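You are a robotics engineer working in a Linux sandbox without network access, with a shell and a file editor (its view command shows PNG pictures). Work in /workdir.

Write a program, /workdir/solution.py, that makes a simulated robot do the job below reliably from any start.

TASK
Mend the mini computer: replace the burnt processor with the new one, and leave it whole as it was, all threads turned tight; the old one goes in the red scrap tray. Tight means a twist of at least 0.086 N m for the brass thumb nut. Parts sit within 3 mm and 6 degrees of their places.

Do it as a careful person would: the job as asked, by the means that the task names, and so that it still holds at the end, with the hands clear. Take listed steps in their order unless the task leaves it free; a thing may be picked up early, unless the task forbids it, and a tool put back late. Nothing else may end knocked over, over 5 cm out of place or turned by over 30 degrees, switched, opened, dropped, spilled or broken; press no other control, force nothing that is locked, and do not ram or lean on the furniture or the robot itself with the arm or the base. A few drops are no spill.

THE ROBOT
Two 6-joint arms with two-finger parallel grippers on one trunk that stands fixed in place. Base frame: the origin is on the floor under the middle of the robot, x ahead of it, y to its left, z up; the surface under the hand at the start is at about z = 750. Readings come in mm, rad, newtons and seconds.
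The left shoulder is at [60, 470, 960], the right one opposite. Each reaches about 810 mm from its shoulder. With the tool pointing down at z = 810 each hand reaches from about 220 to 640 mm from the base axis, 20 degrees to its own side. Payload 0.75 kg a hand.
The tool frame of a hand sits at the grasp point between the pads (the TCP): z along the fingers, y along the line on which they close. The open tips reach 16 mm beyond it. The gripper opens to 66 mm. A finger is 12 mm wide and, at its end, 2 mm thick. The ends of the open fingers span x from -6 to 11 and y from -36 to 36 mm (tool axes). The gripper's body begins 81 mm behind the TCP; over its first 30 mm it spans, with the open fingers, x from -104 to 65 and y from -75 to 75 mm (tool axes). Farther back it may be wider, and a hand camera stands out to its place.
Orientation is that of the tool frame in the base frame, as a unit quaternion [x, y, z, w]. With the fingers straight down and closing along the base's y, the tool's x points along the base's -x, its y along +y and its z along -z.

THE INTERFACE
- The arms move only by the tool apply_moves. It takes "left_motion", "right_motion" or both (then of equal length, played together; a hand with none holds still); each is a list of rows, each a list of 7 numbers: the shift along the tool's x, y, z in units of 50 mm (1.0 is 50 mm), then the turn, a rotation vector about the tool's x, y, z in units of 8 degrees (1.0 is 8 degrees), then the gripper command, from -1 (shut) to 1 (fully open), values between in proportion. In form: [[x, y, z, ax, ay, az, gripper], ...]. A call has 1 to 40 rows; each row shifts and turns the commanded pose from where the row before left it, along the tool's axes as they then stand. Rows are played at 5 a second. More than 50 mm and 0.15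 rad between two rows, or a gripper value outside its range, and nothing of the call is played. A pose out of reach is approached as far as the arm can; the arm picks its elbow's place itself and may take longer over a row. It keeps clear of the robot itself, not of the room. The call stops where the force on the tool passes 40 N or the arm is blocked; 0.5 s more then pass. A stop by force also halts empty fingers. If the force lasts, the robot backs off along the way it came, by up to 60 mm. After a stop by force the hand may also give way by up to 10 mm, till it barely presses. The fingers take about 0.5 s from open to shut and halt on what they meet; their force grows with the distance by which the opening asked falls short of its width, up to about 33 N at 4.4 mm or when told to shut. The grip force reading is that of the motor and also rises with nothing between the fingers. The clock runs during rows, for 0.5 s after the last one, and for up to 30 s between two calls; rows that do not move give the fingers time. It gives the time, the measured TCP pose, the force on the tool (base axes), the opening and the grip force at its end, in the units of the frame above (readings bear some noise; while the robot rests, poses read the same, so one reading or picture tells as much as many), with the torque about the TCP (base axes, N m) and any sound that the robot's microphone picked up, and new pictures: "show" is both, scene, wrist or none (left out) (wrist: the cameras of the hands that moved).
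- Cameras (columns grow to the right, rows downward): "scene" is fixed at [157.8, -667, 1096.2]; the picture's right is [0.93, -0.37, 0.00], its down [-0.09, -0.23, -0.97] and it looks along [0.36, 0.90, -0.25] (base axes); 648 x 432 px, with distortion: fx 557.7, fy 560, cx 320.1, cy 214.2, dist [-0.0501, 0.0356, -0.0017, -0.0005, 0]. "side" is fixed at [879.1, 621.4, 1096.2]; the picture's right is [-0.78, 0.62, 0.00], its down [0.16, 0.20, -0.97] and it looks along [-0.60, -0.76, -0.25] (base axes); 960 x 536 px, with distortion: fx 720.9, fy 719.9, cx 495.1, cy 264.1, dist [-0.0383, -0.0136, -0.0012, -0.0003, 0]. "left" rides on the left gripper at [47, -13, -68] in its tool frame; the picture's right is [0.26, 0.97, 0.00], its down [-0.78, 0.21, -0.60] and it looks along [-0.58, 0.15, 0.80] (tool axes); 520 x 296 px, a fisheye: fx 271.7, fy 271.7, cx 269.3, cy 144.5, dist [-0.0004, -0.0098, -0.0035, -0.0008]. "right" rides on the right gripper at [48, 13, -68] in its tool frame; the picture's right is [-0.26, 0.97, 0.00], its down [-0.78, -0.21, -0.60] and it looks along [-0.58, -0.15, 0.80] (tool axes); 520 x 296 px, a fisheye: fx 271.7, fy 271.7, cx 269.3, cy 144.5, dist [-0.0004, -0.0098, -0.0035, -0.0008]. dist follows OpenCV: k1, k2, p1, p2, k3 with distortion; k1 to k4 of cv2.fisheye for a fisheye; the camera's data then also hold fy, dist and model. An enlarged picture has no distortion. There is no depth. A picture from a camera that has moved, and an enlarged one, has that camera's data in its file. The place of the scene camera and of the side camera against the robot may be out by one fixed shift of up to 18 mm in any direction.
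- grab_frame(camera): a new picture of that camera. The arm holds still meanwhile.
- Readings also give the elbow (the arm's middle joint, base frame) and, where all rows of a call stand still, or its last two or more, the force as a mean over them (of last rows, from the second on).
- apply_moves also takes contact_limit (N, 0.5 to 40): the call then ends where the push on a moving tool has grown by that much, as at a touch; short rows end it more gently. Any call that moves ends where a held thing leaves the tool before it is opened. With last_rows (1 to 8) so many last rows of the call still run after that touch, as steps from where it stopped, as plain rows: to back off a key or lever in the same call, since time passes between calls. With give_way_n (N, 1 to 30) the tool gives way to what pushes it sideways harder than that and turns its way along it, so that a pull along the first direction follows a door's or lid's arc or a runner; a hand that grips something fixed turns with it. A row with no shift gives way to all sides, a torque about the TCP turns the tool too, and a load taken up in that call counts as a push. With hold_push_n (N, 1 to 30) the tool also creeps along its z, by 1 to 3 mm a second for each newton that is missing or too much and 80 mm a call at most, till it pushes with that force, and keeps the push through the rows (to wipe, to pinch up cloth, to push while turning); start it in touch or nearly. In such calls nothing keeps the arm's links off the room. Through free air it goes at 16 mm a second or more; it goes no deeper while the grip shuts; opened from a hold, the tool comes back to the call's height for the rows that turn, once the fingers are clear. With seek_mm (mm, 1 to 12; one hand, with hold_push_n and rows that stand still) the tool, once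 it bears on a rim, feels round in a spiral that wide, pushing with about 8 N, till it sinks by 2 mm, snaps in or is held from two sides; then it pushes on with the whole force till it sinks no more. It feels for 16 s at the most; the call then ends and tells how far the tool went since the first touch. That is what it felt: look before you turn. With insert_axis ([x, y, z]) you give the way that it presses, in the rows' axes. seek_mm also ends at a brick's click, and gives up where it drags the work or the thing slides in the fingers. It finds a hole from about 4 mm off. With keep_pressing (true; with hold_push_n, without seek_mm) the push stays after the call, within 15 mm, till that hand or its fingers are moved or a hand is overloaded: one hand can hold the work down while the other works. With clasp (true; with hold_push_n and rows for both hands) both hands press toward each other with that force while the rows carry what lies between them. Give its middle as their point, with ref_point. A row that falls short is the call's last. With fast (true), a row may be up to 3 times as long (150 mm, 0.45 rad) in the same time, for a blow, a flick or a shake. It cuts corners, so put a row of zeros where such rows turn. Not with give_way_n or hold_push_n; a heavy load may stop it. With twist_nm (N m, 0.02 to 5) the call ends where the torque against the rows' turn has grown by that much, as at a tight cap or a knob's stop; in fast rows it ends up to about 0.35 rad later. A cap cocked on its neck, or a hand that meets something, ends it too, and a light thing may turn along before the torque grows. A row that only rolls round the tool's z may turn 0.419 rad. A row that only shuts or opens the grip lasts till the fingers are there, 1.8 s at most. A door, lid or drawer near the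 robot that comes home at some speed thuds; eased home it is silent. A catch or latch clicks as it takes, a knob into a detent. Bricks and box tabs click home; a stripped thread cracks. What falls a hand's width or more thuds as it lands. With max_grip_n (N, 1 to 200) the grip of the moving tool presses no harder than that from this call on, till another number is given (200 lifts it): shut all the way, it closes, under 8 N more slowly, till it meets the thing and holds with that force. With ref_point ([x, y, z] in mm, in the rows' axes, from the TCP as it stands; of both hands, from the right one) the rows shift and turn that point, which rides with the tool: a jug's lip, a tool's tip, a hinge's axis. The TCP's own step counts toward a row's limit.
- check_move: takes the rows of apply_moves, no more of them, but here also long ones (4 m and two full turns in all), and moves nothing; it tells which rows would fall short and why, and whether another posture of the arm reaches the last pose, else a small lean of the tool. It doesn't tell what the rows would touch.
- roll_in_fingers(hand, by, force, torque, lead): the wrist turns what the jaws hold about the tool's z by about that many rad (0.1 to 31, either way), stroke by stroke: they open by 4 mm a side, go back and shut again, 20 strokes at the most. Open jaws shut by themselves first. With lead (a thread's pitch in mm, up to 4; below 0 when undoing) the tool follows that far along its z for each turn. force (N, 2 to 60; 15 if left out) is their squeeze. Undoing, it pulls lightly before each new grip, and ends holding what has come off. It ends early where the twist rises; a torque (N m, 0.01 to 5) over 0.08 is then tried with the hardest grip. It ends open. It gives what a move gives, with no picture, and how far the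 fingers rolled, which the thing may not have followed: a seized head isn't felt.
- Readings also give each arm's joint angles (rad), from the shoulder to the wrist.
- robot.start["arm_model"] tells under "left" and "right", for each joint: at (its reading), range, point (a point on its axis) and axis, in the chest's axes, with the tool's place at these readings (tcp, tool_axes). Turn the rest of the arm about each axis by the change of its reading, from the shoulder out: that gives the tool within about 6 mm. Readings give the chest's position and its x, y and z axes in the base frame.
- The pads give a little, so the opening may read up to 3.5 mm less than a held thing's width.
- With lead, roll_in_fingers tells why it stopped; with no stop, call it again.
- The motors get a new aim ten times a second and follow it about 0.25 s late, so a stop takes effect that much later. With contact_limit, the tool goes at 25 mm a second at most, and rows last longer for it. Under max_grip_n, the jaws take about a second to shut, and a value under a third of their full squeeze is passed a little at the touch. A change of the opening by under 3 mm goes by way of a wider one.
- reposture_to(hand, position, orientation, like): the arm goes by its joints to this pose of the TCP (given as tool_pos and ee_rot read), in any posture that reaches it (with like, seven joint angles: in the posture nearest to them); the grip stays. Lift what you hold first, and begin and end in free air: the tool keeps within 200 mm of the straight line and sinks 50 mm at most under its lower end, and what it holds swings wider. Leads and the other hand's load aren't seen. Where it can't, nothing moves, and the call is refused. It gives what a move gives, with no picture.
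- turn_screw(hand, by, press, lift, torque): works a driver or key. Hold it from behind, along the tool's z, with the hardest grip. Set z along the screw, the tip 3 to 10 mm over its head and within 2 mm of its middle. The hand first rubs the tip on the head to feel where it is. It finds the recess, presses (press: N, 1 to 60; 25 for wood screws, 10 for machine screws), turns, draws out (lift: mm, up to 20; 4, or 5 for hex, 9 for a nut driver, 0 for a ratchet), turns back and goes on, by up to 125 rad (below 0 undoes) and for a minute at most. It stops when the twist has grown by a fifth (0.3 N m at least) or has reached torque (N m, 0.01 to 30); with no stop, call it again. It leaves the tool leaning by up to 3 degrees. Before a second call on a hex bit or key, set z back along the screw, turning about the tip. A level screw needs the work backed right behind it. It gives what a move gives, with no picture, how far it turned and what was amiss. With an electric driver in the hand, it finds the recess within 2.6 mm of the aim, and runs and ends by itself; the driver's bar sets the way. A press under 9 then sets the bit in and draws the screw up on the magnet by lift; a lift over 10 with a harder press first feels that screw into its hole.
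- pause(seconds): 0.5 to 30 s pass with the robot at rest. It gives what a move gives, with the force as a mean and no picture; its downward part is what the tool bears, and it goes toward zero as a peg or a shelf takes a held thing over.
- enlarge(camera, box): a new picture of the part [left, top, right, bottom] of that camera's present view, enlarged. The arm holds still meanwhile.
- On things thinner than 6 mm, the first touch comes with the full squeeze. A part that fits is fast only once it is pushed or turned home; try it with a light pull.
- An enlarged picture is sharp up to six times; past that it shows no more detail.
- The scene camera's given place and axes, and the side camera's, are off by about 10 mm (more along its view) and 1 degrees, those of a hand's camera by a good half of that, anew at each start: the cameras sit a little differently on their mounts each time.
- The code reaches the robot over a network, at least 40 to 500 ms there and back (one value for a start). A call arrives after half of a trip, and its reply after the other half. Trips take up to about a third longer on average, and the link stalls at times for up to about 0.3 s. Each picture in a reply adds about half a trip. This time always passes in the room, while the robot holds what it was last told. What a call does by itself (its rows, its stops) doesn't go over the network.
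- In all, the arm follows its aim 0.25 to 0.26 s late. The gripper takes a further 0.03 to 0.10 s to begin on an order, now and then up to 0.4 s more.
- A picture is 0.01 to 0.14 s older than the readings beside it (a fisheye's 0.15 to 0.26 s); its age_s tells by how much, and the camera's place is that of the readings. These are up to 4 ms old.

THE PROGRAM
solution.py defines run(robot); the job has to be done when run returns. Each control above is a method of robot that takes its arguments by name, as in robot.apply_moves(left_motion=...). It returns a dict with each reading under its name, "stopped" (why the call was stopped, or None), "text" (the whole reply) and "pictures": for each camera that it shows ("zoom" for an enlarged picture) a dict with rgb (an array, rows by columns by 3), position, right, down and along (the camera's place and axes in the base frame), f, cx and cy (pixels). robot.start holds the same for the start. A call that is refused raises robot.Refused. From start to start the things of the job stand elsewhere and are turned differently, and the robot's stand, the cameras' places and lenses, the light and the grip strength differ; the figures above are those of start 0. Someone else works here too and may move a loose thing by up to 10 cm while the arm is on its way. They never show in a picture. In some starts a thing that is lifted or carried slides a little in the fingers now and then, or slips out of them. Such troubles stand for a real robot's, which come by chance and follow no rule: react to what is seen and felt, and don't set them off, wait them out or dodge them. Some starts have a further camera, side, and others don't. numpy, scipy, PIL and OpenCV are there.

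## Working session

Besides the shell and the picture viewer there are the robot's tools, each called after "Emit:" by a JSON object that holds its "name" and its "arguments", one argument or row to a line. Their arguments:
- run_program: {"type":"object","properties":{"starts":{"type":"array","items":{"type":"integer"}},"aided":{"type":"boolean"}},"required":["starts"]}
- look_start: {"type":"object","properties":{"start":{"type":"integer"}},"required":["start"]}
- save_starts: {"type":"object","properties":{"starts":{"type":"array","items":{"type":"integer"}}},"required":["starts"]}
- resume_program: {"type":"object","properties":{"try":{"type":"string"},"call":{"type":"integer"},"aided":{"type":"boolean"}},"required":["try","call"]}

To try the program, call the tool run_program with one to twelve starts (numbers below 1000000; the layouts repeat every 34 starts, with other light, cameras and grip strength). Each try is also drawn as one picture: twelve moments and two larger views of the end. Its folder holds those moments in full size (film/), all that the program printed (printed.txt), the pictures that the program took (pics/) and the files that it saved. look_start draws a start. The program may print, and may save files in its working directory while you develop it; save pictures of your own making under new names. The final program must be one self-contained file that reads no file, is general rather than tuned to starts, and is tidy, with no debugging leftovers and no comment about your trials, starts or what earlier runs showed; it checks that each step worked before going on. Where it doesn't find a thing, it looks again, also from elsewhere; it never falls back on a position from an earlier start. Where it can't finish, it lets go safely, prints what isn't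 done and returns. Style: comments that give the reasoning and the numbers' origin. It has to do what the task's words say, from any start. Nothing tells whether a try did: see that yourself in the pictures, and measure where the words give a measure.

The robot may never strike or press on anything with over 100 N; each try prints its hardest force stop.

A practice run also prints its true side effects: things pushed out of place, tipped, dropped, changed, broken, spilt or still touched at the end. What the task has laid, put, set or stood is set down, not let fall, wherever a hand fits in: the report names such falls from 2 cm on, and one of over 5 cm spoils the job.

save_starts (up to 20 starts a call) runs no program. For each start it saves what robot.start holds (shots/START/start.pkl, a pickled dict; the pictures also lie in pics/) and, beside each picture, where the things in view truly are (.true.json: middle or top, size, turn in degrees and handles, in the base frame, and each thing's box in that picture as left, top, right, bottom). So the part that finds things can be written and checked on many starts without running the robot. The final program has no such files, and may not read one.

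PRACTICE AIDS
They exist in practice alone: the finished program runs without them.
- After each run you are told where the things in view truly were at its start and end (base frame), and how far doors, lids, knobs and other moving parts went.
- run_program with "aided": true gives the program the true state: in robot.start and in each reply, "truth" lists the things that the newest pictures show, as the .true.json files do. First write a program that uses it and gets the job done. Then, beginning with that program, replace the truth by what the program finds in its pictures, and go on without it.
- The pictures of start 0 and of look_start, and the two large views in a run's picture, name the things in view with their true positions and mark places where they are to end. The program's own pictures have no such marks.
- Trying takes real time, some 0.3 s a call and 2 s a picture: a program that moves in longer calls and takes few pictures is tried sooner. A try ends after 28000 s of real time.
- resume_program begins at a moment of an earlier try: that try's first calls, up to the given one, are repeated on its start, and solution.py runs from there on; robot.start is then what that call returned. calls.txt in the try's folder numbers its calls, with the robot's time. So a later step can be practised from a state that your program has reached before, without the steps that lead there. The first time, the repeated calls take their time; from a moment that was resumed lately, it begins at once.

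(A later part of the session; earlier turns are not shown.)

```bash
cd /workdir; cat src/h_handling.py; cat /tmp/hole.py
```

```text
# ----------------------------------------------------------------------------
# Taking, putting, sliding and screwing
# ----------------------------------------------------------------------------

STROKE = 2.7        # the wrist rolls to 3.05 rad either way
WALL = 3.2
TWIST = 0.13        # N m: half as much again as is asked for, and half of what makes the fingers slip


class Handling(Planning):
    def check(self, arm, *things):
        if not self.see(arm, *things):
            raise Trouble(f"{things[-1].name} isn't seen where it should be")

    def approach(self, arm, thing, grip, clear, beside, far=22):
        """Brings the open fingers to just before the grip (a tool pose in the thing's frame); from clear back they touch nothing."""
        self.travel(arm, backed(thing.T @ grip, clear + far))
        self.check(arm, thing)
        for _ in range(3):
            arm.settle(backed(thing.T @ grip, clear + 4), beside, 3)
            self.check(arm, thing)
            if np.hypot(*gap_between(thing.T @ grip, arm.T)[:2]) < beside + 0.3:
                break

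    def usual_grip(self, arm, part):
        """Across a part's y, from the side that suits the wrist both here and at the seat. None where that won't do."""
        if not (self.sits(part) or self.stands(part)):
            return None
        # In the socket the fingertips have to land on its ledge, which ends 2.8 mm beyond the processor.
        arm.opening = 41.5 if part in (self.old, self.new) and self.sits(part) else part.opening
        scrap = part is self.old and part.carrier is None
        grips = [[flat(0, 0, 0, yaw) @ pose((part.grip[0], 0, part.grip[1] + 4 * np.sin(lean))) @ tipped(lean)
                  for yaw in np.arange(0, 6.28, part.period if part.round or scrap else np.pi)]
                 for lean in np.arange(0, 21 if scrap else 1, 5) * DEG]
        places = [part.T] if part.round or part in (self.old, self.rest) else [part.T, self.seat_of(part)]
        return self.grip_among(arm, part, grips, places)

    def take(self, arm, part):
        """Grips a part, however it lies, and lifts it clear of its pins or guides."""
        thin, inside = part in (self.old, self.new), part.carrier is self.computer
        grip = self.usual_grip(arm, part)
        usual, part.span = grip is not None, part.size[1]
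        if not usual:
            try:
                grip, arm.opening, part.span = self.any_grip(arm, part)
            except TooFar as far:
                if inside and arm is self.left:
                    self.slide(self.work_place(tool=far.tool))
                raise
            part.failed.append(part.T @ grip)       # until it has worked
        clear, far = (part.size[2] - part.grip[1], 22) if usual else (14, 36)
        self.approach(arm, part, grip, clear, 1.2 if arm.opening < part.span + 6 else 1.6, far)
        goal = part.T @ grip
        if usual and part.grip[1] == 0 and (inside or part.T[2, 3] < self.bench.height + REST_HEIGHT / 2):
            arm.bear_down(goal)         # it is only 4 mm thick: the fingertips go right down to what it lies on
        else:
            arm.settle(raised(goal, -0.3), 2, 1.1 if thin or not usual else 1.8, touching=True)
        if gap_between(arm.T, goal)[2] > 2.6:
            raise Trouble(f"the fingers didn't get down beside {part.name}")
        arm.grip(0)
        if not part.fits(arm.gap):
            part.doubt = 25 * (not usual)       # what was seen may not have been the part
            raise Trouble(f"the fingers didn't close on {part.name}")
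        part.put(part.T, arm)
        part.fast = False
        if not inside:
            arm.move(raised(arm.T, 12), speed=25, touching=True)
        else:       # something may overhang a small part that has fallen in
            self.draw_out(arm, part, backed(arm.T, 45) if part.small and not usual else raised(arm.T, part.catch + 7))
        self.check(arm, part)
        part.failed.clear()

    def draw_out(self, arm, part, goal):
        """A part that is caught in the computer would take it along, so it is left there."""
        low = arm.T
        stopped = arm.follow(arm.line([goal], 25), touching=True)
        if part.fits(arm.gap) and (stopped or goal[2, 3] - arm.T[2, 3] > 9):
            with contextlib.suppress(Trouble):
                arm.move(low, speed=25, touching=True)
            part.put(part.T, self.computer)
            raise Trouble(f"{part.name} is caught")
        arm.insist(stopped)

    def let_go(self, arm, part, carrier):
        part.put(part.T, carrier)
        arm.grip(min(part.opening, part.span + 14))
        part.span = part.size[1]
        arm.move(backed(arm.T, part.size[2] - part.grip[1] + 15), speed=50)
        if not self.see(arm, part):
            self.refind(arm, part)

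    def set_down(self, arm, part, choose):
        """Sets the held part down at choose(arm, part), asked again once the place has been seen from close by."""
        place = choose(arm, part)
        for _ in range(4):
            self.travel(arm, raised(self.holding(arm, part, place), 26))
            view = self.view(arm)
            seen = self.spot(view, part)
            if seen:
                self.bench.note(self.behind(view), anew=True)
            with contextlib.suppress(Trouble):      # it may have swung in the fingers, and the place be out of reach now
                if self.bench.room([])(apply(self.holding(arm, part, place) @ part.local, part.box())).min() > 0:
                    break
            place = choose(arm, part)
        self.lower(arm, part, place, seen)

    def lower(self, arm, part, place, seen=True):
        """A part that isn't seen in the fingers has swung in them: it is lowered until it bears, however high that is."""
        goal = self.holding(arm, part, place)
        for height in (0,) if seen else (18, 9, 0):
            arm.move(raised(goal, height + 5), speed=60, touching=not seen)
            above = arm.bear_down(raised(goal, height))
            if above > (-2 if height else -99):
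                break
        if above > (6 if seen else 12):
            self.bench.wood[self.bench.under(part, 10)] = 0
            raise Trouble(f"something is in the way of {part.name}")
        if tilt_of(part.T) < 40 * DEG:
            part.put(flat(*part.T[:2, 3], min(part.T[2, 3], place[2, 3] + 1), yaw_of(part.T)), arm)
        self.let_go(arm, part, None)

    def park(self, arm, part):
        """Stands a part on the bench. A nut that lies upside down is turned in two goes."""
        for _ in range(4):
            if part.carrier is not arm:
                self.take(arm, part)
            self.set_down(arm, part, self.parking)
            if self.stands(part):
                return
        raise Trouble(f"{part.name} doesn't stay upright")

    def insert(self, arm, part):
        """Lines the held part up over its seat by eye, and lowers it. It goes on only if it is seen to have entered."""
        def tool(height):
            if part.local[2, 2] > -np.cos(12 * DEG):
                raise Trouble(f"{part.name} hangs askew in the fingers")
            if not part.round:
                return self.seat_of(part, height) @ inv(part.local)
            T = self.seat_of(part, height)
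            return T @ flat(0, 0, 0, -arm.twist(T @ inv(part.local))) @ inv(part.local)

        def lowest():
            """Fingertips that stick out below the part land first; it drops that much when it is let go."""
            tips = apply(inv(part.local), [(TIP_X + x, 0, TIP) for x in (-5, 5)])
            return part.stops + np.clip(-tips[:, 2].min(), 0, 2.5)

        self.travel(arm, tool(part.catch + 14))
        self.check(arm, self.computer, part)
        clicks = arm.clicks
        for _ in range(12):
            arm.settle(tool(part.catch + 4), 0.8 * part.play, 2)
            self.check(arm, self.computer, part)
            if self.misfit(part)[0] > part.play:
                continue
            arm.move(tool(part.catch - 4), speed=20, touching=True)
            self.check(arm, self.computer, part)
            beside, height, _ = self.misfit(part)
            if beside < part.play + 0.5 and height < max(part.catch - 1.2, lowest() + 1.5):
                break
            arm.move(raised(arm.T, 8), speed=30)
        else:
            raise Trouble(f"{part.name} doesn't go onto its seat")
        # The bracket is fast only once it has been pressed home, which is heard.
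        for depth in (3, 6, 10, 14, None):
            if self.misfit(part)[1] < lowest() + 1.3 and (part is not self.bracket or arm.clicks > clicks):
                part.fast = not part.round
                return
            if depth is None:
                raise Trouble(f"{part.name} doesn't go all the way down")
            arm.move(tool(part.stops - depth), speed=20, touching=True)
            self.check(arm, self.computer, part)

    def wall_grip(self, arm, goal):
        """A grip on a long wall of the case, between the sockets and a corner, and how far toward the goal it serves."""
        def free(grip):
            hand = apply(start @ grip, np.vstack([finger_points(arm.opening), BODY]))
            return all(part.shape.distance(apply(inv(part.T), hand)).min() > 3 for part in strays)

        def lever(site):
            """The twist (mm times the drag) that the grip has to give; the drag acts about 70 mm from the middle."""
            x, y, *_, yaw = gap_between(start, goal)
            return abs(70 ** 2 * yaw - site[0, 3] * y + site[1, 3] * x) / np.linalg.norm((x, y, 70 * yaw, 1))

        start = level(self.computer.T)
        strays = [part for part in self.things if part.carrier is self.computer and not self.sits(part)]
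        sites = [flat(a * 63, b * (CASE[1] - WALL) / 2, BOARD) for a, b in CORNERS]
        grips = [(lever(site) + 1.5 * lean / DEG, site @ flat(0, 0, 4 * np.sin(lean), yaw) @ tipped(lean))
                 for site in sites for yaw in (0, np.pi) for lean in np.arange(0, 31, 5) * DEG]
        for share in (1, 0.7, 0.4):
            way = [between(start, goal, part) for part in np.linspace(0, share, 4)]
            twists = [max(abs(arm.twist(T @ grip)) for T in way) for _, grip in grips]
            order = np.argsort([cost + 8 * twist for (cost, _), twist in zip(grips, twists)])
            grip = self.grip_among(arm, self.computer, ([grips[k][1]] for k in order if twists[k] < 2.2 and free(grips[k][1])), way, 75, 8)
            if grip is not None:
                return grip, way[-1]
        raise Trouble("the computer is out of reach")

    def slide(self, goal):
        """Draws the computer over the bench by its wall."""
        arm, computer = self.left, self.computer
        arm.opening = 14
        grip, goal = self.wall_grip(arm, goal)
        self.approach(arm, computer, grip, RIM - BOARD, 1.8)
        if arm.bear_down(computer.T @ grip) > 3:
            raise Trouble("the fingers didn't get down beside the case's wall")
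        arm.grip(0)
        if not 0.8 < arm.gap < WALL + 1:
            raise Trouble("the fingers didn't close on the case's wall")
        start, held, sink, lead = level(computer.T), inv(arm.T) @ computer.T, 1.0, 0.0
        goal[:2, 3] += 3 * unit(goal[:2, 3] - start[:2, 3])     # its drag holds the stiffer joints back by about this
        count = 1 + int(np.linalg.norm(gap_between(start, goal) / np.repeat([30, 12 * DEG], 3)))
        try:
            # Each leg makes up for what the last one showed: the arm's sag, which would lift the fingers off the wall,
            # and the lag of the waist, which is so soft that the drag holds it back by up to 0.08 rad.
            for share in np.minimum(np.arange(1, count + 4) / count, 1):
                T = between(start, goal, share) @ inv(held)
                arm.move(raised(arm.swung(T, lead), -sink), speed=25, touching=True)
                lag = arm.bearing(T[:3, 3]) - arm.bearing(arm.T[:3, 3])
                sink, lead = np.clip(sink + arm.T[2, 3] - T[2, 3] - 0.5, -3, 9), np.clip(lead + lag, -0.1, 0.1)
                if share == 1 and abs(lag) < 0.01 or arm.gap > WALL + 1.5:      # done, or the wall twists in the fingers
                    break
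            arm.relax()
        finally:
            computer.put(flat(*(arm.T @ held)[:2, 3], self.bench.height, yaw_of(arm.T @ held)))
        arm.grip(14)
        arm.move(raised(arm.T, 43), speed=60)
        self.refind(arm, computer)

    def grip_nut(self, arm, nut, roll, tight):
        """With the fingers open round a nut: rolls to the start of a stroke, centres the wrist's axis on it, and grips.

        The pads lie to one side of that axis. Below the height tight the nut goes toward their middle, or the twist
        would roll it out; not always, since turning it off the axis drags the computer along.
        """
        arm.insist(arm.roll(roll))
        self.check(arm, nut)
        goal = self.computer.T @ pointing_down(nut.local[:3, 3] + (0, 0, nut.grip[1] + TIP), heading(inv(self.computer.T) @ arm.T))
        if self.misfit(nut)[1] < tight or nut.escapes:
            goal = goal @ pose((-0.7 * TIP_X, 0, 0))
        off = arm.T[:3, 3] - goal[:3, 3]
        if np.hypot(*off[:2]) > 1.0 or abs(off[2]) > 1.6:
            arm.settle(goal, 1.0, 1.6, tries=4)
        arm.grip(0)
        if not nut.fits(arm.gap):
            raise Trouble("the fingers didn't close on the thumb nut")

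    def turn_nut(self, arm, nut, roll, **options):
        """Turns the gripped nut, and tells whether the twist ended that. Its facets change the opening by 1 mm."""
        gap = arm.gap
        stopped = arm.roll(roll, **options)
        if arm.gap < gap - 1.8:
            nut.escapes += 1
            raise Trouble("the thumb nut has rolled out of the fingers")
        if stopped and "torque" in stopped:
            return True
        arm.insist(stopped)
        return False

    def around_nut(self, arm, nut):
        grip = self.usual_grip(arm, nut)
        if grip is None:
            raise Trouble("the thumb nut is out of reach")
        nut.span = nut.size[1]
        self.approach(arm, nut, grip, nut.size[2] - nut.grip[1], 1.6)
        arm.settle(nut.T @ grip, 2, 1.6, touching=True)

    def comes_off(self, arm, nut):
        """Tries the gripped nut with a short lift. If the thread still holds it, the hand goes down again."""
        low = arm.T
        nut.put(nut.T, arm)
        try:
            arm.move(raised(low, 6), speed=20, touching=True)
            if self.see(arm, self.computer, nut) and self.misfit(nut)[1] > nut.stops + 2:
                return True
            arm.move(low, speed=20, touching=True)
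        except Trouble:
            pass
        nut.put(self.seat_of(nut, nut.stops), self.computer)
        return False

    def unscrew(self, arm, nut):
        """Turns a nut off its stud, and ends holding it. A stroke raises it by 0.6 mm."""
        self.around_nut(arm, nut)
        for stroke in range(14):
            self.grip_nut(arm, nut, STROKE, -9 if stroke else 1.8)
            nut.fast = False
            nearly_free = self.misfit(nut)[1] > nut.stops - 0.5
            self.turn_nut(arm, nut, -STROKE)
            if nearly_free and self.comes_off(arm, nut):
                return arm.move(raised(arm.T, nut.catch), speed=25, touching=True)
            arm.grip(nut.opening)
        raise Trouble("the thumb nut doesn't come off")

    def screw_down(self, arm, nut, stops):
        """With the fingers open round a nut on its stud: turns it until the twist has ended so many strokes in a row."""
        count = strokes_low = 0
        for _ in range(18):
            self.grip_nut(arm, nut, -STROKE, 1.4)
            low = self.misfit(nut)[1] < 2.6
            strokes_low += low
            # Six strokes are more than the last 2.6 mm take: by then it is a weak grip that slips before the twist is there.
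            weak = strokes_low > 6 or nut.escapes > 2
            felt = self.turn_nut(arm, nut, STROKE, twist_nm=0.1 if weak else TWIST) and low
            arm.grip(nut.opening)
            count = count + 1 if felt and arm.rolled < 1.5 - STROKE else int(felt)
            if count == stops:
                return
        raise Trouble("the thumb nut doesn't get tight")

    def ease_off(self, arm, nut):
        """The bar rocks on the heat sink, so a nut that is alone on it goes 4 rad too deep: this turns it back by that."""
        self.grip_nut(arm, nut, STROKE, 1.8)
        self.turn_nut(arm, nut, STROKE - 4)
        arm.grip(nut.opening)

    def leave_nut(self, arm, nut):
        arm.move(raised(arm.T, 22), speed=50)
        self.check(arm, nut)
import sys; sys.path.insert(0,'/workdir/dev')
from x import *
import glob,re
J=None; last=[]
f0=Looking.fit
def fit(s,*a,**k):
    r=f0(s,*a,**k); last.append(r); return r
Looking.fit=fit
for R in sorted(glob.glob('/workdir/runs/03[345]_start*'))[int(sys.argv[1])::2]:
    seen=set(); L=open(R+'/log.txt').read()
    for g in re.finditer(r'(\d+) fit clamp bar (\S+) (BAD)? (.*)',L):
        n=int(g.group(1))
        if n in seen or not os.path.exists('%s/%03d_v.pkl'%(R,n)): continue
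        seen.add(n); J,view,d=reload('%s/%03d_v.pkl'%(R,n),J)
        for t in J.things: t.doubt=0
        if re.search(r' %d fit computer'%n,L): J.spot(view,J.computer,(J.computer,J.bar))
        J.spot(view,J.bar,(J.computer,J.bar)); r=last[-1]
        k='held' if 'hand' in g.group(4) else 'seat' if 'SEAT' in g.group(4) else 'free'
        print(R[-3:],n,k,'%.2f'%r.score,'%.2f'%r.share('hole'),(r.tags=='hole').sum(),'%.0f'%(tilt_of(r.T)/DEG),(inv(d['tool'])@r.T)[[0,2],3].round(1) if k=='held' else '',flush=True)
```

```bash
cd /workdir; cat src/i_job.py; cat src/g_planning.py
```

```text
# ----------------------------------------------------------------------------
# The job
# ----------------------------------------------------------------------------

class Repair(Handling):
    """Each step goes by where the things are, so it can be begun again after a mishap."""

    def __init__(self, robot):
        super().__init__(robot)
        self.arm = self.left    # the one at work; the other keeps out of its way
        self.ready = set()      # the arms whose errors have been measured
        self.corner = None      # the corner of the socket that the yellow triangle belongs in

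    def mending(self):
        parts = [self.bracket, *self.nuts, self.bar, self.sink]
        steps = [("find the computer and the new processor", self.get_ready), ("bring the computer within reach", self.bring_near)]
        steps += [(f"take out {part.name}", self.take_out, part) for part in parts]
        steps += [("note how the processor lies", self.note_corner, self.old), (f"take out {self.old.name}", self.take_out, self.old)]
        steps += [(f"put in {part.name}", self.put_in, part) for part in (self.new, self.sink, self.bar, *self.nuts)]
        steps += [(f"tighten {nut.name}", self.tighten, nut) for nut in self.nuts[::-1]]
        return steps + [(f"put in {self.bracket.name}", self.put_in, self.bracket)]

    def tidying(self):
        return [("slide the computer back", self.slide_back), ("put the chip rest back", self.put_back, self.rest),
                (f"put {self.old.name} in the tray", self.scrap, self.old)]

    def get_ready(self):
        for arm in (self.right, self.left):
            self.learn_eye(arm)
        self.withdraw(self.right)
        self.find(self.left, self.computer, 3)
        self.calibrate(self.left, 3)
        self.survey(self.left)
        self.ready.add(self.left)
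        self.computer.home, self.rest.home = self.computer.T, self.rest.T

    def switch_to(self, arm):
        """Clears the other arm out of the way, and measures this one's errors if that is still to do."""
        if arm is not self.arm:
            self.withdraw(self.arm)
            self.arm = arm
        if arm not in self.ready:
            self.calibrate(arm, 3, anchored=True)
            self.ready.add(arm)

    def spare_reach(self, T):
        return REACH - self.stud_reach(*place_of(T))[0]

    def bring_near(self):
        """Slides the computer to where the left hand can turn both nuts. The chip rest may have to make way."""
        arm, start = self.left, self.computer.T
        for margin in (8, 4, 0, -4):
            if self.spare_reach(self.computer.T) > margin:
                break
            goal = self.work_place()
            if self.spare_reach(goal) < 20:
                better = self.work_place(but=[self.rest])
                if self.spare_reach(better) > self.spare_reach(goal) + 5:
                    goal = better
                    self.take(arm, self.rest)
                    self.set_down(arm, self.rest, lambda *both: self.parking(*both, better))
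            self.slide(goal)
        if np.linalg.norm(self.computer.T[:2, 3] - start[:2, 3]) > 60:
            self.calibrate(arm, 0.7)        # the arm's errors change with its posture
        if self.spare_reach(self.computer.T) < -8:
            raise Trouble("the computer can't be brought within reach")

    def astray(self, thing, *place):
        """How far a thing is (or would be, at the place) from where it stood, 1 degree counting as 2 mm. 50 are allowed."""
        (x, y, yaw), (x0, y0, yaw0) = place or place_of(thing.T), place_of(thing.home)
        return np.hypot(np.hypot(x - x0, y - y0), 2 * wrap(yaw - yaw0) / DEG)

    def slide_back(self):
        for near in (20, 22, 26, 30):
            if self.astray(self.computer) < near:
                return
            self.slide(self.slide_goal(lambda *place: 3 * self.astray(self.computer, *place), 4))
        if self.astray(self.computer) > 38:
            raise Trouble("the computer isn't back in its place")

    def put_back(self, part):
        if self.astray(part) > 30:
            if part.carrier is not self.left:
                self.take(self.left, part)
            self.set_down(self.left, part, self.homing)

    def take_out(self, part):
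        if part.round and self.sits(part):
            self.unscrew(self.arm, part)
        if not self.stands(part):
            self.park(self.arm, part)

    def read_corner(self, part):
        """Looks at a processor from straight above, where its yellow triangle shows whichever way it lies."""
        for distance, swing in ((150, 0), (170, 0.6), (170, -0.6)):
            self.gaze(self.arm, part.middle, distance, swing, 10 * DEG)
            view = self.view(self.arm)
            if part.carrier is self.computer:
                self.spot(view, self.computer)
            if self.spot(view, part):
                corner = self.marked_corner(view, part)
                if corner is not None:
                    return corner
        raise Trouble(f"the mark on {part.name} isn't seen")

    def note_corner(self, part):
        self.corner = self.read_corner(part)

    def align_axes(self, part):
        """Turns the new processor's frame so that its seat is the one with the triangle where the old one's was."""
        part.local = part.local @ flat(0, 0, 0, (self.read_corner(part) - self.corner) * np.pi / 2)

    def put_in(self, part):
        arm = self.arm
        if part is self.new and (self.stands(part) or part.carrier is self.computer and tilt_of(part.T) < 4 * DEG):
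            self.align_axes(part)
        if not self.sits(part) or part is self.bracket and not part.fast:
            if self.usual_grip(arm, part) is None:
                self.park(arm, part)
                if part is self.new:
                    self.align_axes(part)
            self.take(arm, part)
            self.insert(arm, part)
            if part.round:
                part.put(part.T, self.computer)
                arm.grip(part.opening)
            else:
                self.let_go(arm, part, self.computer)
            if part is self.new:
                self.align_axes(part)
        elif part.round:
            self.around_nut(arm, part)
        if part.round:
            alone = not all(map(self.sits, self.nuts))
            self.screw_down(arm, part, 1 if alone else 2)
            part.fast = not alone
            if alone:
                self.ease_off(arm, part)
            self.leave_nut(arm, part)
        if not self.sits(part):
            raise Trouble(f"{part.name} doesn't sit in its place")

    def tighten(self, nut):
        if not nut.fast:
            self.put_in(nut)

    def in_tray(self, part):
        return part.carrier is None and np.all(np.abs(apply(inv(self.tray.T), part.middle) - (0, 0, 6)) < (32, 25, 7))

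    def scrap(self, part):
        """Puts the burnt processor in the tray. Where no arm reaches both, it changes hands by way of the bench."""
        if not self.tray.known:
            self.switch_to(self.right)
            self.find(self.right, self.tray)
        if self.in_tray(part):
            return
        arm, other = sorted((self.left, self.right), key=lambda arm: max(arm.distance(self.tray.middle), REACH + 30))
        if part.carrier is other or (part.carrier is None and not self.can_take(arm, part)):
            self.switch_to(other)
            if part.carrier is not other:
                self.take(other, part)
            self.set_down(other, part, self.hand_over)
        self.switch_to(arm)
        if part.carrier is not arm:
            self.take(arm, part)
        self.gaze(arm, self.tray.middle, 200)
        self.check(arm, part, self.tray)
        place = flat(*self.tray.T[:2, 3], self.bench.height + TRAY_FLOOR, arm.bearing(self.tray.middle) - heading(inv(self.footing(part))))
        self.travel(arm, raised(self.holding(arm, part, place), 32))
        self.check(arm, part, self.tray)
        self.lower(arm, part, pose(self.tray.T[:3, 3] - place[:3, 3] + (0, 0, TRAY_FLOOR)) @ place)
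        if not self.in_tray(part):
            raise Trouble(f"{part.name} isn't in the tray")

    def can_take(self, arm, part):
        with contextlib.suppress(Trouble):
            if self.usual_grip(arm, part) is None:
                self.any_grip(arm, part)
            return arm.distance(part.middle) < REACH + 95
        return False

    def free_fingers(self, arm):
        """Opens the fingers a little and draws them back, unless they still hold their load."""
        load = self.load(arm)
        arm.run([arm.row()])
        if load and not (arm.opening == 0 and load.fits(arm.gap)):
            load.put(load.T)
            load.doubt = 60
        if self.load(arm) is None:
            if arm.opening == 0:
                arm.grip(arm.gap + 8)
            with contextlib.suppress(Trouble):
                arm.move(backed(arm.T, 20), speed=50)

    def recover(self, part=None):
        """After a mishap: finds out anew where the computer and the part are."""
        arm = self.arm
        self.free_fingers(arm)
        if arm not in self.ready:
            return
        if self.load(arm):
            # It may have slid in the fingers, and it mustn't catch on anything when it is carried off.
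            with contextlib.suppress(Trouble):
                arm.move(raised(arm.T, 20), speed=30, touching=True)
            self.see(arm, self.load(arm))
            self.set_down(arm, self.load(arm), self.parking)
        before = self.computer.T
        self.refind(arm, self.computer)
        if self.astray(self.computer, *place_of(before)) < 30 and np.linalg.norm((self.computer.T - before)[:2, 3]) > 25:
            self.computer.home = self.computer.T        # where someone else has put it, it may stay
        if self.new.carrier is self.rest and part in (None, self.new):
            self.refind(arm, self.rest)
        if part:
            self.refind(arm, part)
        if part is self.old and self.bracket.fast:
            if self.tray.known:
                self.refind(arm, self.tray)
        elif part:
            self.bring_near()

    def attempt(self, step, *parts, tries=10):
        """Tells whether the step was done. A ValueError is what numpy makes of a view that shows nothing to fit."""
        for done in range(tries):
            try:
                if done:
                    self.recover(*parts)
                step(*parts)
                return True
            except (Trouble, ValueError, self.robot.Refused) as trouble:
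                print(f"Setback: {trouble}.")
                if isinstance(trouble, Lost):
                    break
        return False

    def stand_clear(self):
        """Sets down what the hand may still hold, if need be where it first bears on something, and takes the hand away."""
        arm = self.arm
        self.free_fingers(arm)
        if self.load(arm):
            with contextlib.suppress(Trouble):
                self.set_down(arm, self.load(arm), self.parking)
        if self.load(arm):
            while arm.T[2, 3] > self.bench.height + TIP and arm.bear_down(raised(arm.T, -10)) < -2:
                pass
            self.load(arm).put(self.load(arm).T)
            self.free_fingers(arm)
        self.withdraw(arm)


def run(robot):
    job = Repair(robot)
    left = job.mending()
    while left and job.attempt(*left[0][1:]):
        del left[0]
    left = left + job.tidying() if left else [step for step in job.tidying() if not job.attempt(*step[1:])]
    job.attempt(job.stand_clear, tries=3)
    print("Not done: " + "; ".join(name for name, *_ in left) + "." if left else "The computer is mended.")


# ----------------------------------------------------------------------------
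# Choosing places
# ----------------------------------------------------------------------------

REACH = 585.0       # from the shoulder, fingers straight down and high enough to carry a part over the posts
MOST_PITCH = 40 * DEG       # with the fingertips on the bench, the gripper's body then just clears it


def tipped(lean):
    """A tool that stands on its fingertips at the origin, leaning so that they point away from the robot."""
    return pointing_down((0, 0, 0), 0, -lean) @ pose((-TIP_X, 0, -TIP))


def placed(points, x, y, yaw):
    """The points of a thing (n by 2) for each of many poses."""
    c, s = np.cos(yaw)[:, None], np.sin(yaw)[:, None]
    return np.stack([x[:, None] + c * points[:, 0] - s * points[:, 1], y[:, None] + s * points[:, 0] + c * points[:, 1]], -1)


class Planning(Looking):
    def stud_reach(self, x, y, yaw):
        studs = placed(np.array([(-STUD_X, 0), (STUD_X, 0)]), *np.atleast_1d(x, y, yaw))
        return self.left.distance(studs).max(1)

    def slide_goal(self, cost, margin, but=(), creep=0.0):
        """The pose that the computer can be slid to in a straight line, at the least cost(x, y, yaw) and margin clear of all.

        From there it is to have room for creeping that far toward the shoulder.
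        """
        room = self.bench.room([(thing, 14 if thing is self.rest else 0) for thing in self.standing(self.computer, *but)])
        start = np.array(place_of(self.computer.T))
        shifts = np.arange(-240, 241, 6.0)
        steps = np.stack(np.meshgrid(shifts, shifts, np.arange(-90, 91, 6) * DEG), -1).reshape(-1, 3)
        costs = cost(*(start + steps).T)
        cheap = np.argsort(costs)[:20000]
        steps, costs, outline = steps[cheap], costs[cheap], border(*CASE, 17)
        now, blocked = room(placed(outline, *start[:, None])), False
        for share in np.arange(1, 8) / 7:
            points = placed(outline, *(start + share * steps).T)
            # A side that is too near to something already need only come no nearer.
            costs += 0.6 * np.maximum(np.minimum(now, margin) - room(points), 0).max(1) ** 2
            blocked |= np.any(room(points) < np.minimum(now - 4, 0), 1)
        points += creep * unit(self.left.chain.shoulder[:2] - start[:2])
        best = np.argmin(costs + 0.15 * np.maximum(margin - room(points).min(1), 0) ** 2)
        if blocked[best]:
            return self.computer.T
        x, y, yaw = start + steps[best]
        return flat(x, y, self.bench.height, yaw)

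    def work_place(self, but=(), tool=None):
        """Nuts can be turned only with the fingers straight down. Each stroke draws the computer nearer, 25 mm in all.

        A tool pose that goes with the computer is to come within reach too. The wrist is 200 mm behind the TCP.
        """
        def cost(x, y, yaw):
            short = np.maximum(self.left.distance(placed(points, x, y, yaw)).max(1) - (REACH - 20), 0)
            return np.hypot(x - x0, y - y0) + 70 * np.abs(yaw - yaw0) + 4 * short

        x0, y0, yaw0 = place_of(self.computer.T)
        points = np.array([(-STUD_X, 0), (STUD_X, 0)])
        if tool is not None:
            points = np.vstack([points, (inv(self.computer.T) @ backed(tool, 270))[:2, 3]])
        return self.slide_goal(cost, 14, but, 25)

    def footing(self, part):
        """The level frame, in the tool's, on which the held part will stand: as upright as the hand's body lets it be."""
        box, up = apply(part.local, part.box()), part.local[:3, 2]
        axis, askew = unit(np.cross((0, 0, -1), up)), np.arccos(np.clip(-up[2], -1, 1))
        for lean in np.minimum(askew, np.arange(66, -1, -3) * DEG):
            R = turn((lean - askew) * axis) @ part.local[:3, :3]
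            if (BODY @ R)[:, 2].min() > (box @ R)[:, 2].min() + 7:
                break
        return pose(R @ (*(box @ R)[:, :2].mean(0), (box @ R)[:, 2].min()), R)

    def bare_places(self, arm, part, twists, cost):
        """Level poses for the held part with bare bench round it and the fingers, the cheapest by cost(places) first."""
        room = self.bench.room([(thing, 18 if thing is self.computer else 8) for thing in self.standing(part)])
        places = patch(456, 228, 352, 1056, 8)
        costs = cost(places) + np.maximum(80 - self.bench.from_edge(places), 0)     # near the edge, what falls may be lost
        fine = np.isfinite(costs) & (room(places) > 0)
        (x, y), costs = np.repeat(places[fine], len(twists), 0).T, np.repeat(costs[fine], len(twists))
        twist = np.tile(twists, fine.sum())
        yaw = np.arctan2(y - arm.chain.shoulder[1], x - arm.chain.shoulder[0]) + twist - heading(inv(self.footing(part)))
        clearance = room(placed(patch(0, 0, max(part.size[0], 26), part.opening + 10, 14), x, y, yaw)).min(1)
        for k in np.argsort(costs + 25 * np.abs(twist) - 3 * np.minimum(clearance, 22)):
            if clearance[k] >= 6:
                yield flat(x[k], y[k], self.bench.height, yaw[k])

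    def holding(self, arm, part, place, spare=0):
        """The tool pose that sets the held part on the place.

        Beyond REACH the burnt processor may be tipped onto its near edge: at 25 degrees its middle is 8 mm up.
        """
        upright = place @ inv(self.footing(part))
        for lean in np.arange(0, 26 if part is self.old else 1, 5) * DEG:
            T = arm.leaning(upright, lean)
            box = apply(T @ part.local, part.box())
            T[:3, 3] += place[:3, 3] - (*box[:, :2].mean(0), box[:, 2].min())
            if arm.reaches(T, 45, spare) and arm.reaches(backed(T, 35), 0, spare):
                return T
        raise Trouble(f"the {arm.side} arm can't reach the place for {part.name}")

    def first_fit(self, arm, part, places):
        room = self.bench.room([])
        for place, _ in zip(places, range(3000)):
            with contextlib.suppress(Trouble):
                T = self.holding(arm, part, place, 8)
                if self.body_is_free(T, room) and self.headroom(arm, T, -99, margin=5, gap=4) <= 0:
                    return place
        raise Trouble(f"there is no room to set {part.name} down")

    def parking(self, arm, part, goal=None):
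        """A place near the computer, but off its way to the goal, and off the ways back to where things stood."""
        ways = [(self.computer, self.computer.home if goal is None else goal, 120)]
        if part is not self.rest:
            ways.append((self.rest, self.rest.home, 45))

        def cost(places):
            apart = [np.linalg.norm(places[:, None] - np.linspace(thing.T[:2, 3], end[:2, 3], 5), axis=-1).min(1) - size
                     for thing, end, size in ways]
            reach = arm.distance(places)
            fine = (reach > 280) & (reach < REACH - 25) & (np.min(apart, 0) > part.size[0] / 2)
            return np.where(fine, apart[0] + 0.3 * reach, np.inf)

        return self.first_fit(arm, part, self.bare_places(arm, part, np.arange(-80, 81, 20) * DEG, cost))

    def homing(self, arm, part):
        """The bare place next to where the part stood, turned as it was."""
        twist = arm.twist(level(part.home) @ inv(self.footing(part)))
        places = self.bare_places(arm, part, [twist], lambda places: 5 * np.linalg.norm(places - part.home[:2, 3], axis=1))
        return self.first_fit(arm, part, places)

    def hand_over(self, arm, part):
        """A place that both arms reach with as little lean as can be."""
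        def cost(places):
            reach = np.maximum(self.left.distance(places), self.right.distance(places))
            return np.where(reach < REACH + 90, 2 * np.maximum(reach, REACH - 20), np.inf)

        return self.first_fit(arm, part, self.bare_places(arm, part, np.arange(-30, 31, 15) * DEG, cost))

    def grip_among(self, arm, thing, grips, places, lift=30, spare=0):
        """Of the grips (lists for ever more lean), the one with the least twist that has reach and room at all places."""
        def works(grip):
            return (all(arm.reaches(T @ grip, lift, spare) for T in places)
                    and self.headroom(arm, thing.T @ grip, -99, 1, 1, but=(thing, thing.carrier, self.rest)) <= 0)

        for choice in grips:
            good = list(filter(works, choice))
            if good:
                return min(good, key=lambda grip: max(abs(arm.twist(T @ grip)) for T in places))
        return None

    def any_grip(self, arm, part):
        """For a part that lies anyhow: the grip, opening and span that best avoid all else and let it be set upright."""
        choices = []
        for frame, span, depths, cost in part.holds():
            frame = part.T @ frame
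            across = frame[:3, 1]
            if abs(across[2]) > 0.8 or span < part.size[1] and frame[2, 3] < part.middle[2] - 3:
                continue
            down = unit(across * across[2] - (0, 0, 1))
            for pitch, depth in itertools.product(np.linspace(-1, 1, 7) * MOST_PITCH, depths):
                R = np.c_[np.cross(across, down), across, down] @ turn((0, pitch, 0))
                # Pitched, a fingertip reaches down with one of its corners, 4 mm off its middle.
                T = pose(frame[:3, 3] + depth * down, R) @ pose((4 * pitch / MOST_PITCH - TIP_X, 0, -TIP))
                askew = np.arccos(np.clip(-R[:, 2] @ part.T[:3, 2], -1, 1))
                more = 12 * max(askew - MOST_PITCH, 0) + 2 * askew + abs(pitch) + 2 * abs(across[2]) + 0.3 * abs(arm.twist(T))
                if askew > np.pi / 2:       # held by its upper end, it leaves the hand more room to turn it over
                    more += 0.4 * R[:, 2] @ (frame[:3, 3] - part.middle)
                more += 6 * sum(np.trace(R.T @ other[:3, :3]) > 2.85 for other in part.failed)
                choices += [(cost + more - depth / 4 - spare / 8, T, min(span + spare, FULL_OPENING), span) for spare in (10, 5)]
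        costs, tools, openings, spans = (np.array(column) for column in zip(*choices))
        for opening in set(openings):
            # The fingertips may just touch what lies under them.
            points = np.array([apply(backed(T, 2), finger_points(opening)) for T in tools[openings == opening]])
            clearance = self.clearance(points, part)
            costs[openings == opening] += np.where(clearance > -2, 2 * np.maximum(2 - clearance, 0) ** 2, np.inf)
        if part.small:      # it is drawn out along the fingers, and mustn't hook under anything
            outline = apply(part.T, thinned(part.shape.points, 50))
            for k in np.flatnonzero(np.isfinite(costs)):
                way = outline - np.arange(8, 46, 5)[:, None, None] * tools[k, :3, 2]
                costs[k] += 6 * min(self.clearance(way, part).min() + 0.5, 0) ** 2
        room, free = self.bench.room([]), []
        for k in np.argsort(costs)[:np.isfinite(costs).sum()]:
            T = tools[k]
            way = np.vstack([apply(raised(backed(T, 50), height), finger_points(openings[k])) for height in (0, 12, 24)])
            if self.body_is_free(T, room) and self.clearance(apply(T, BODY), part) > 5 and self.clearance(way, part) > 1:
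                if arm.reaches(T, 40, 10) and arm.reaches(backed(T, 55), 10, 10):
                    return inv(part.T) @ T, openings[k], spans[k]
                free.append(T)
        if free:
            raise TooFar(f"the {arm.side} hand doesn't reach {part.name}", min(free[:30], key=lambda T: T[2, 2]))
        raise Trouble(f"the {arm.side} hand can't get at {part.name}")
```

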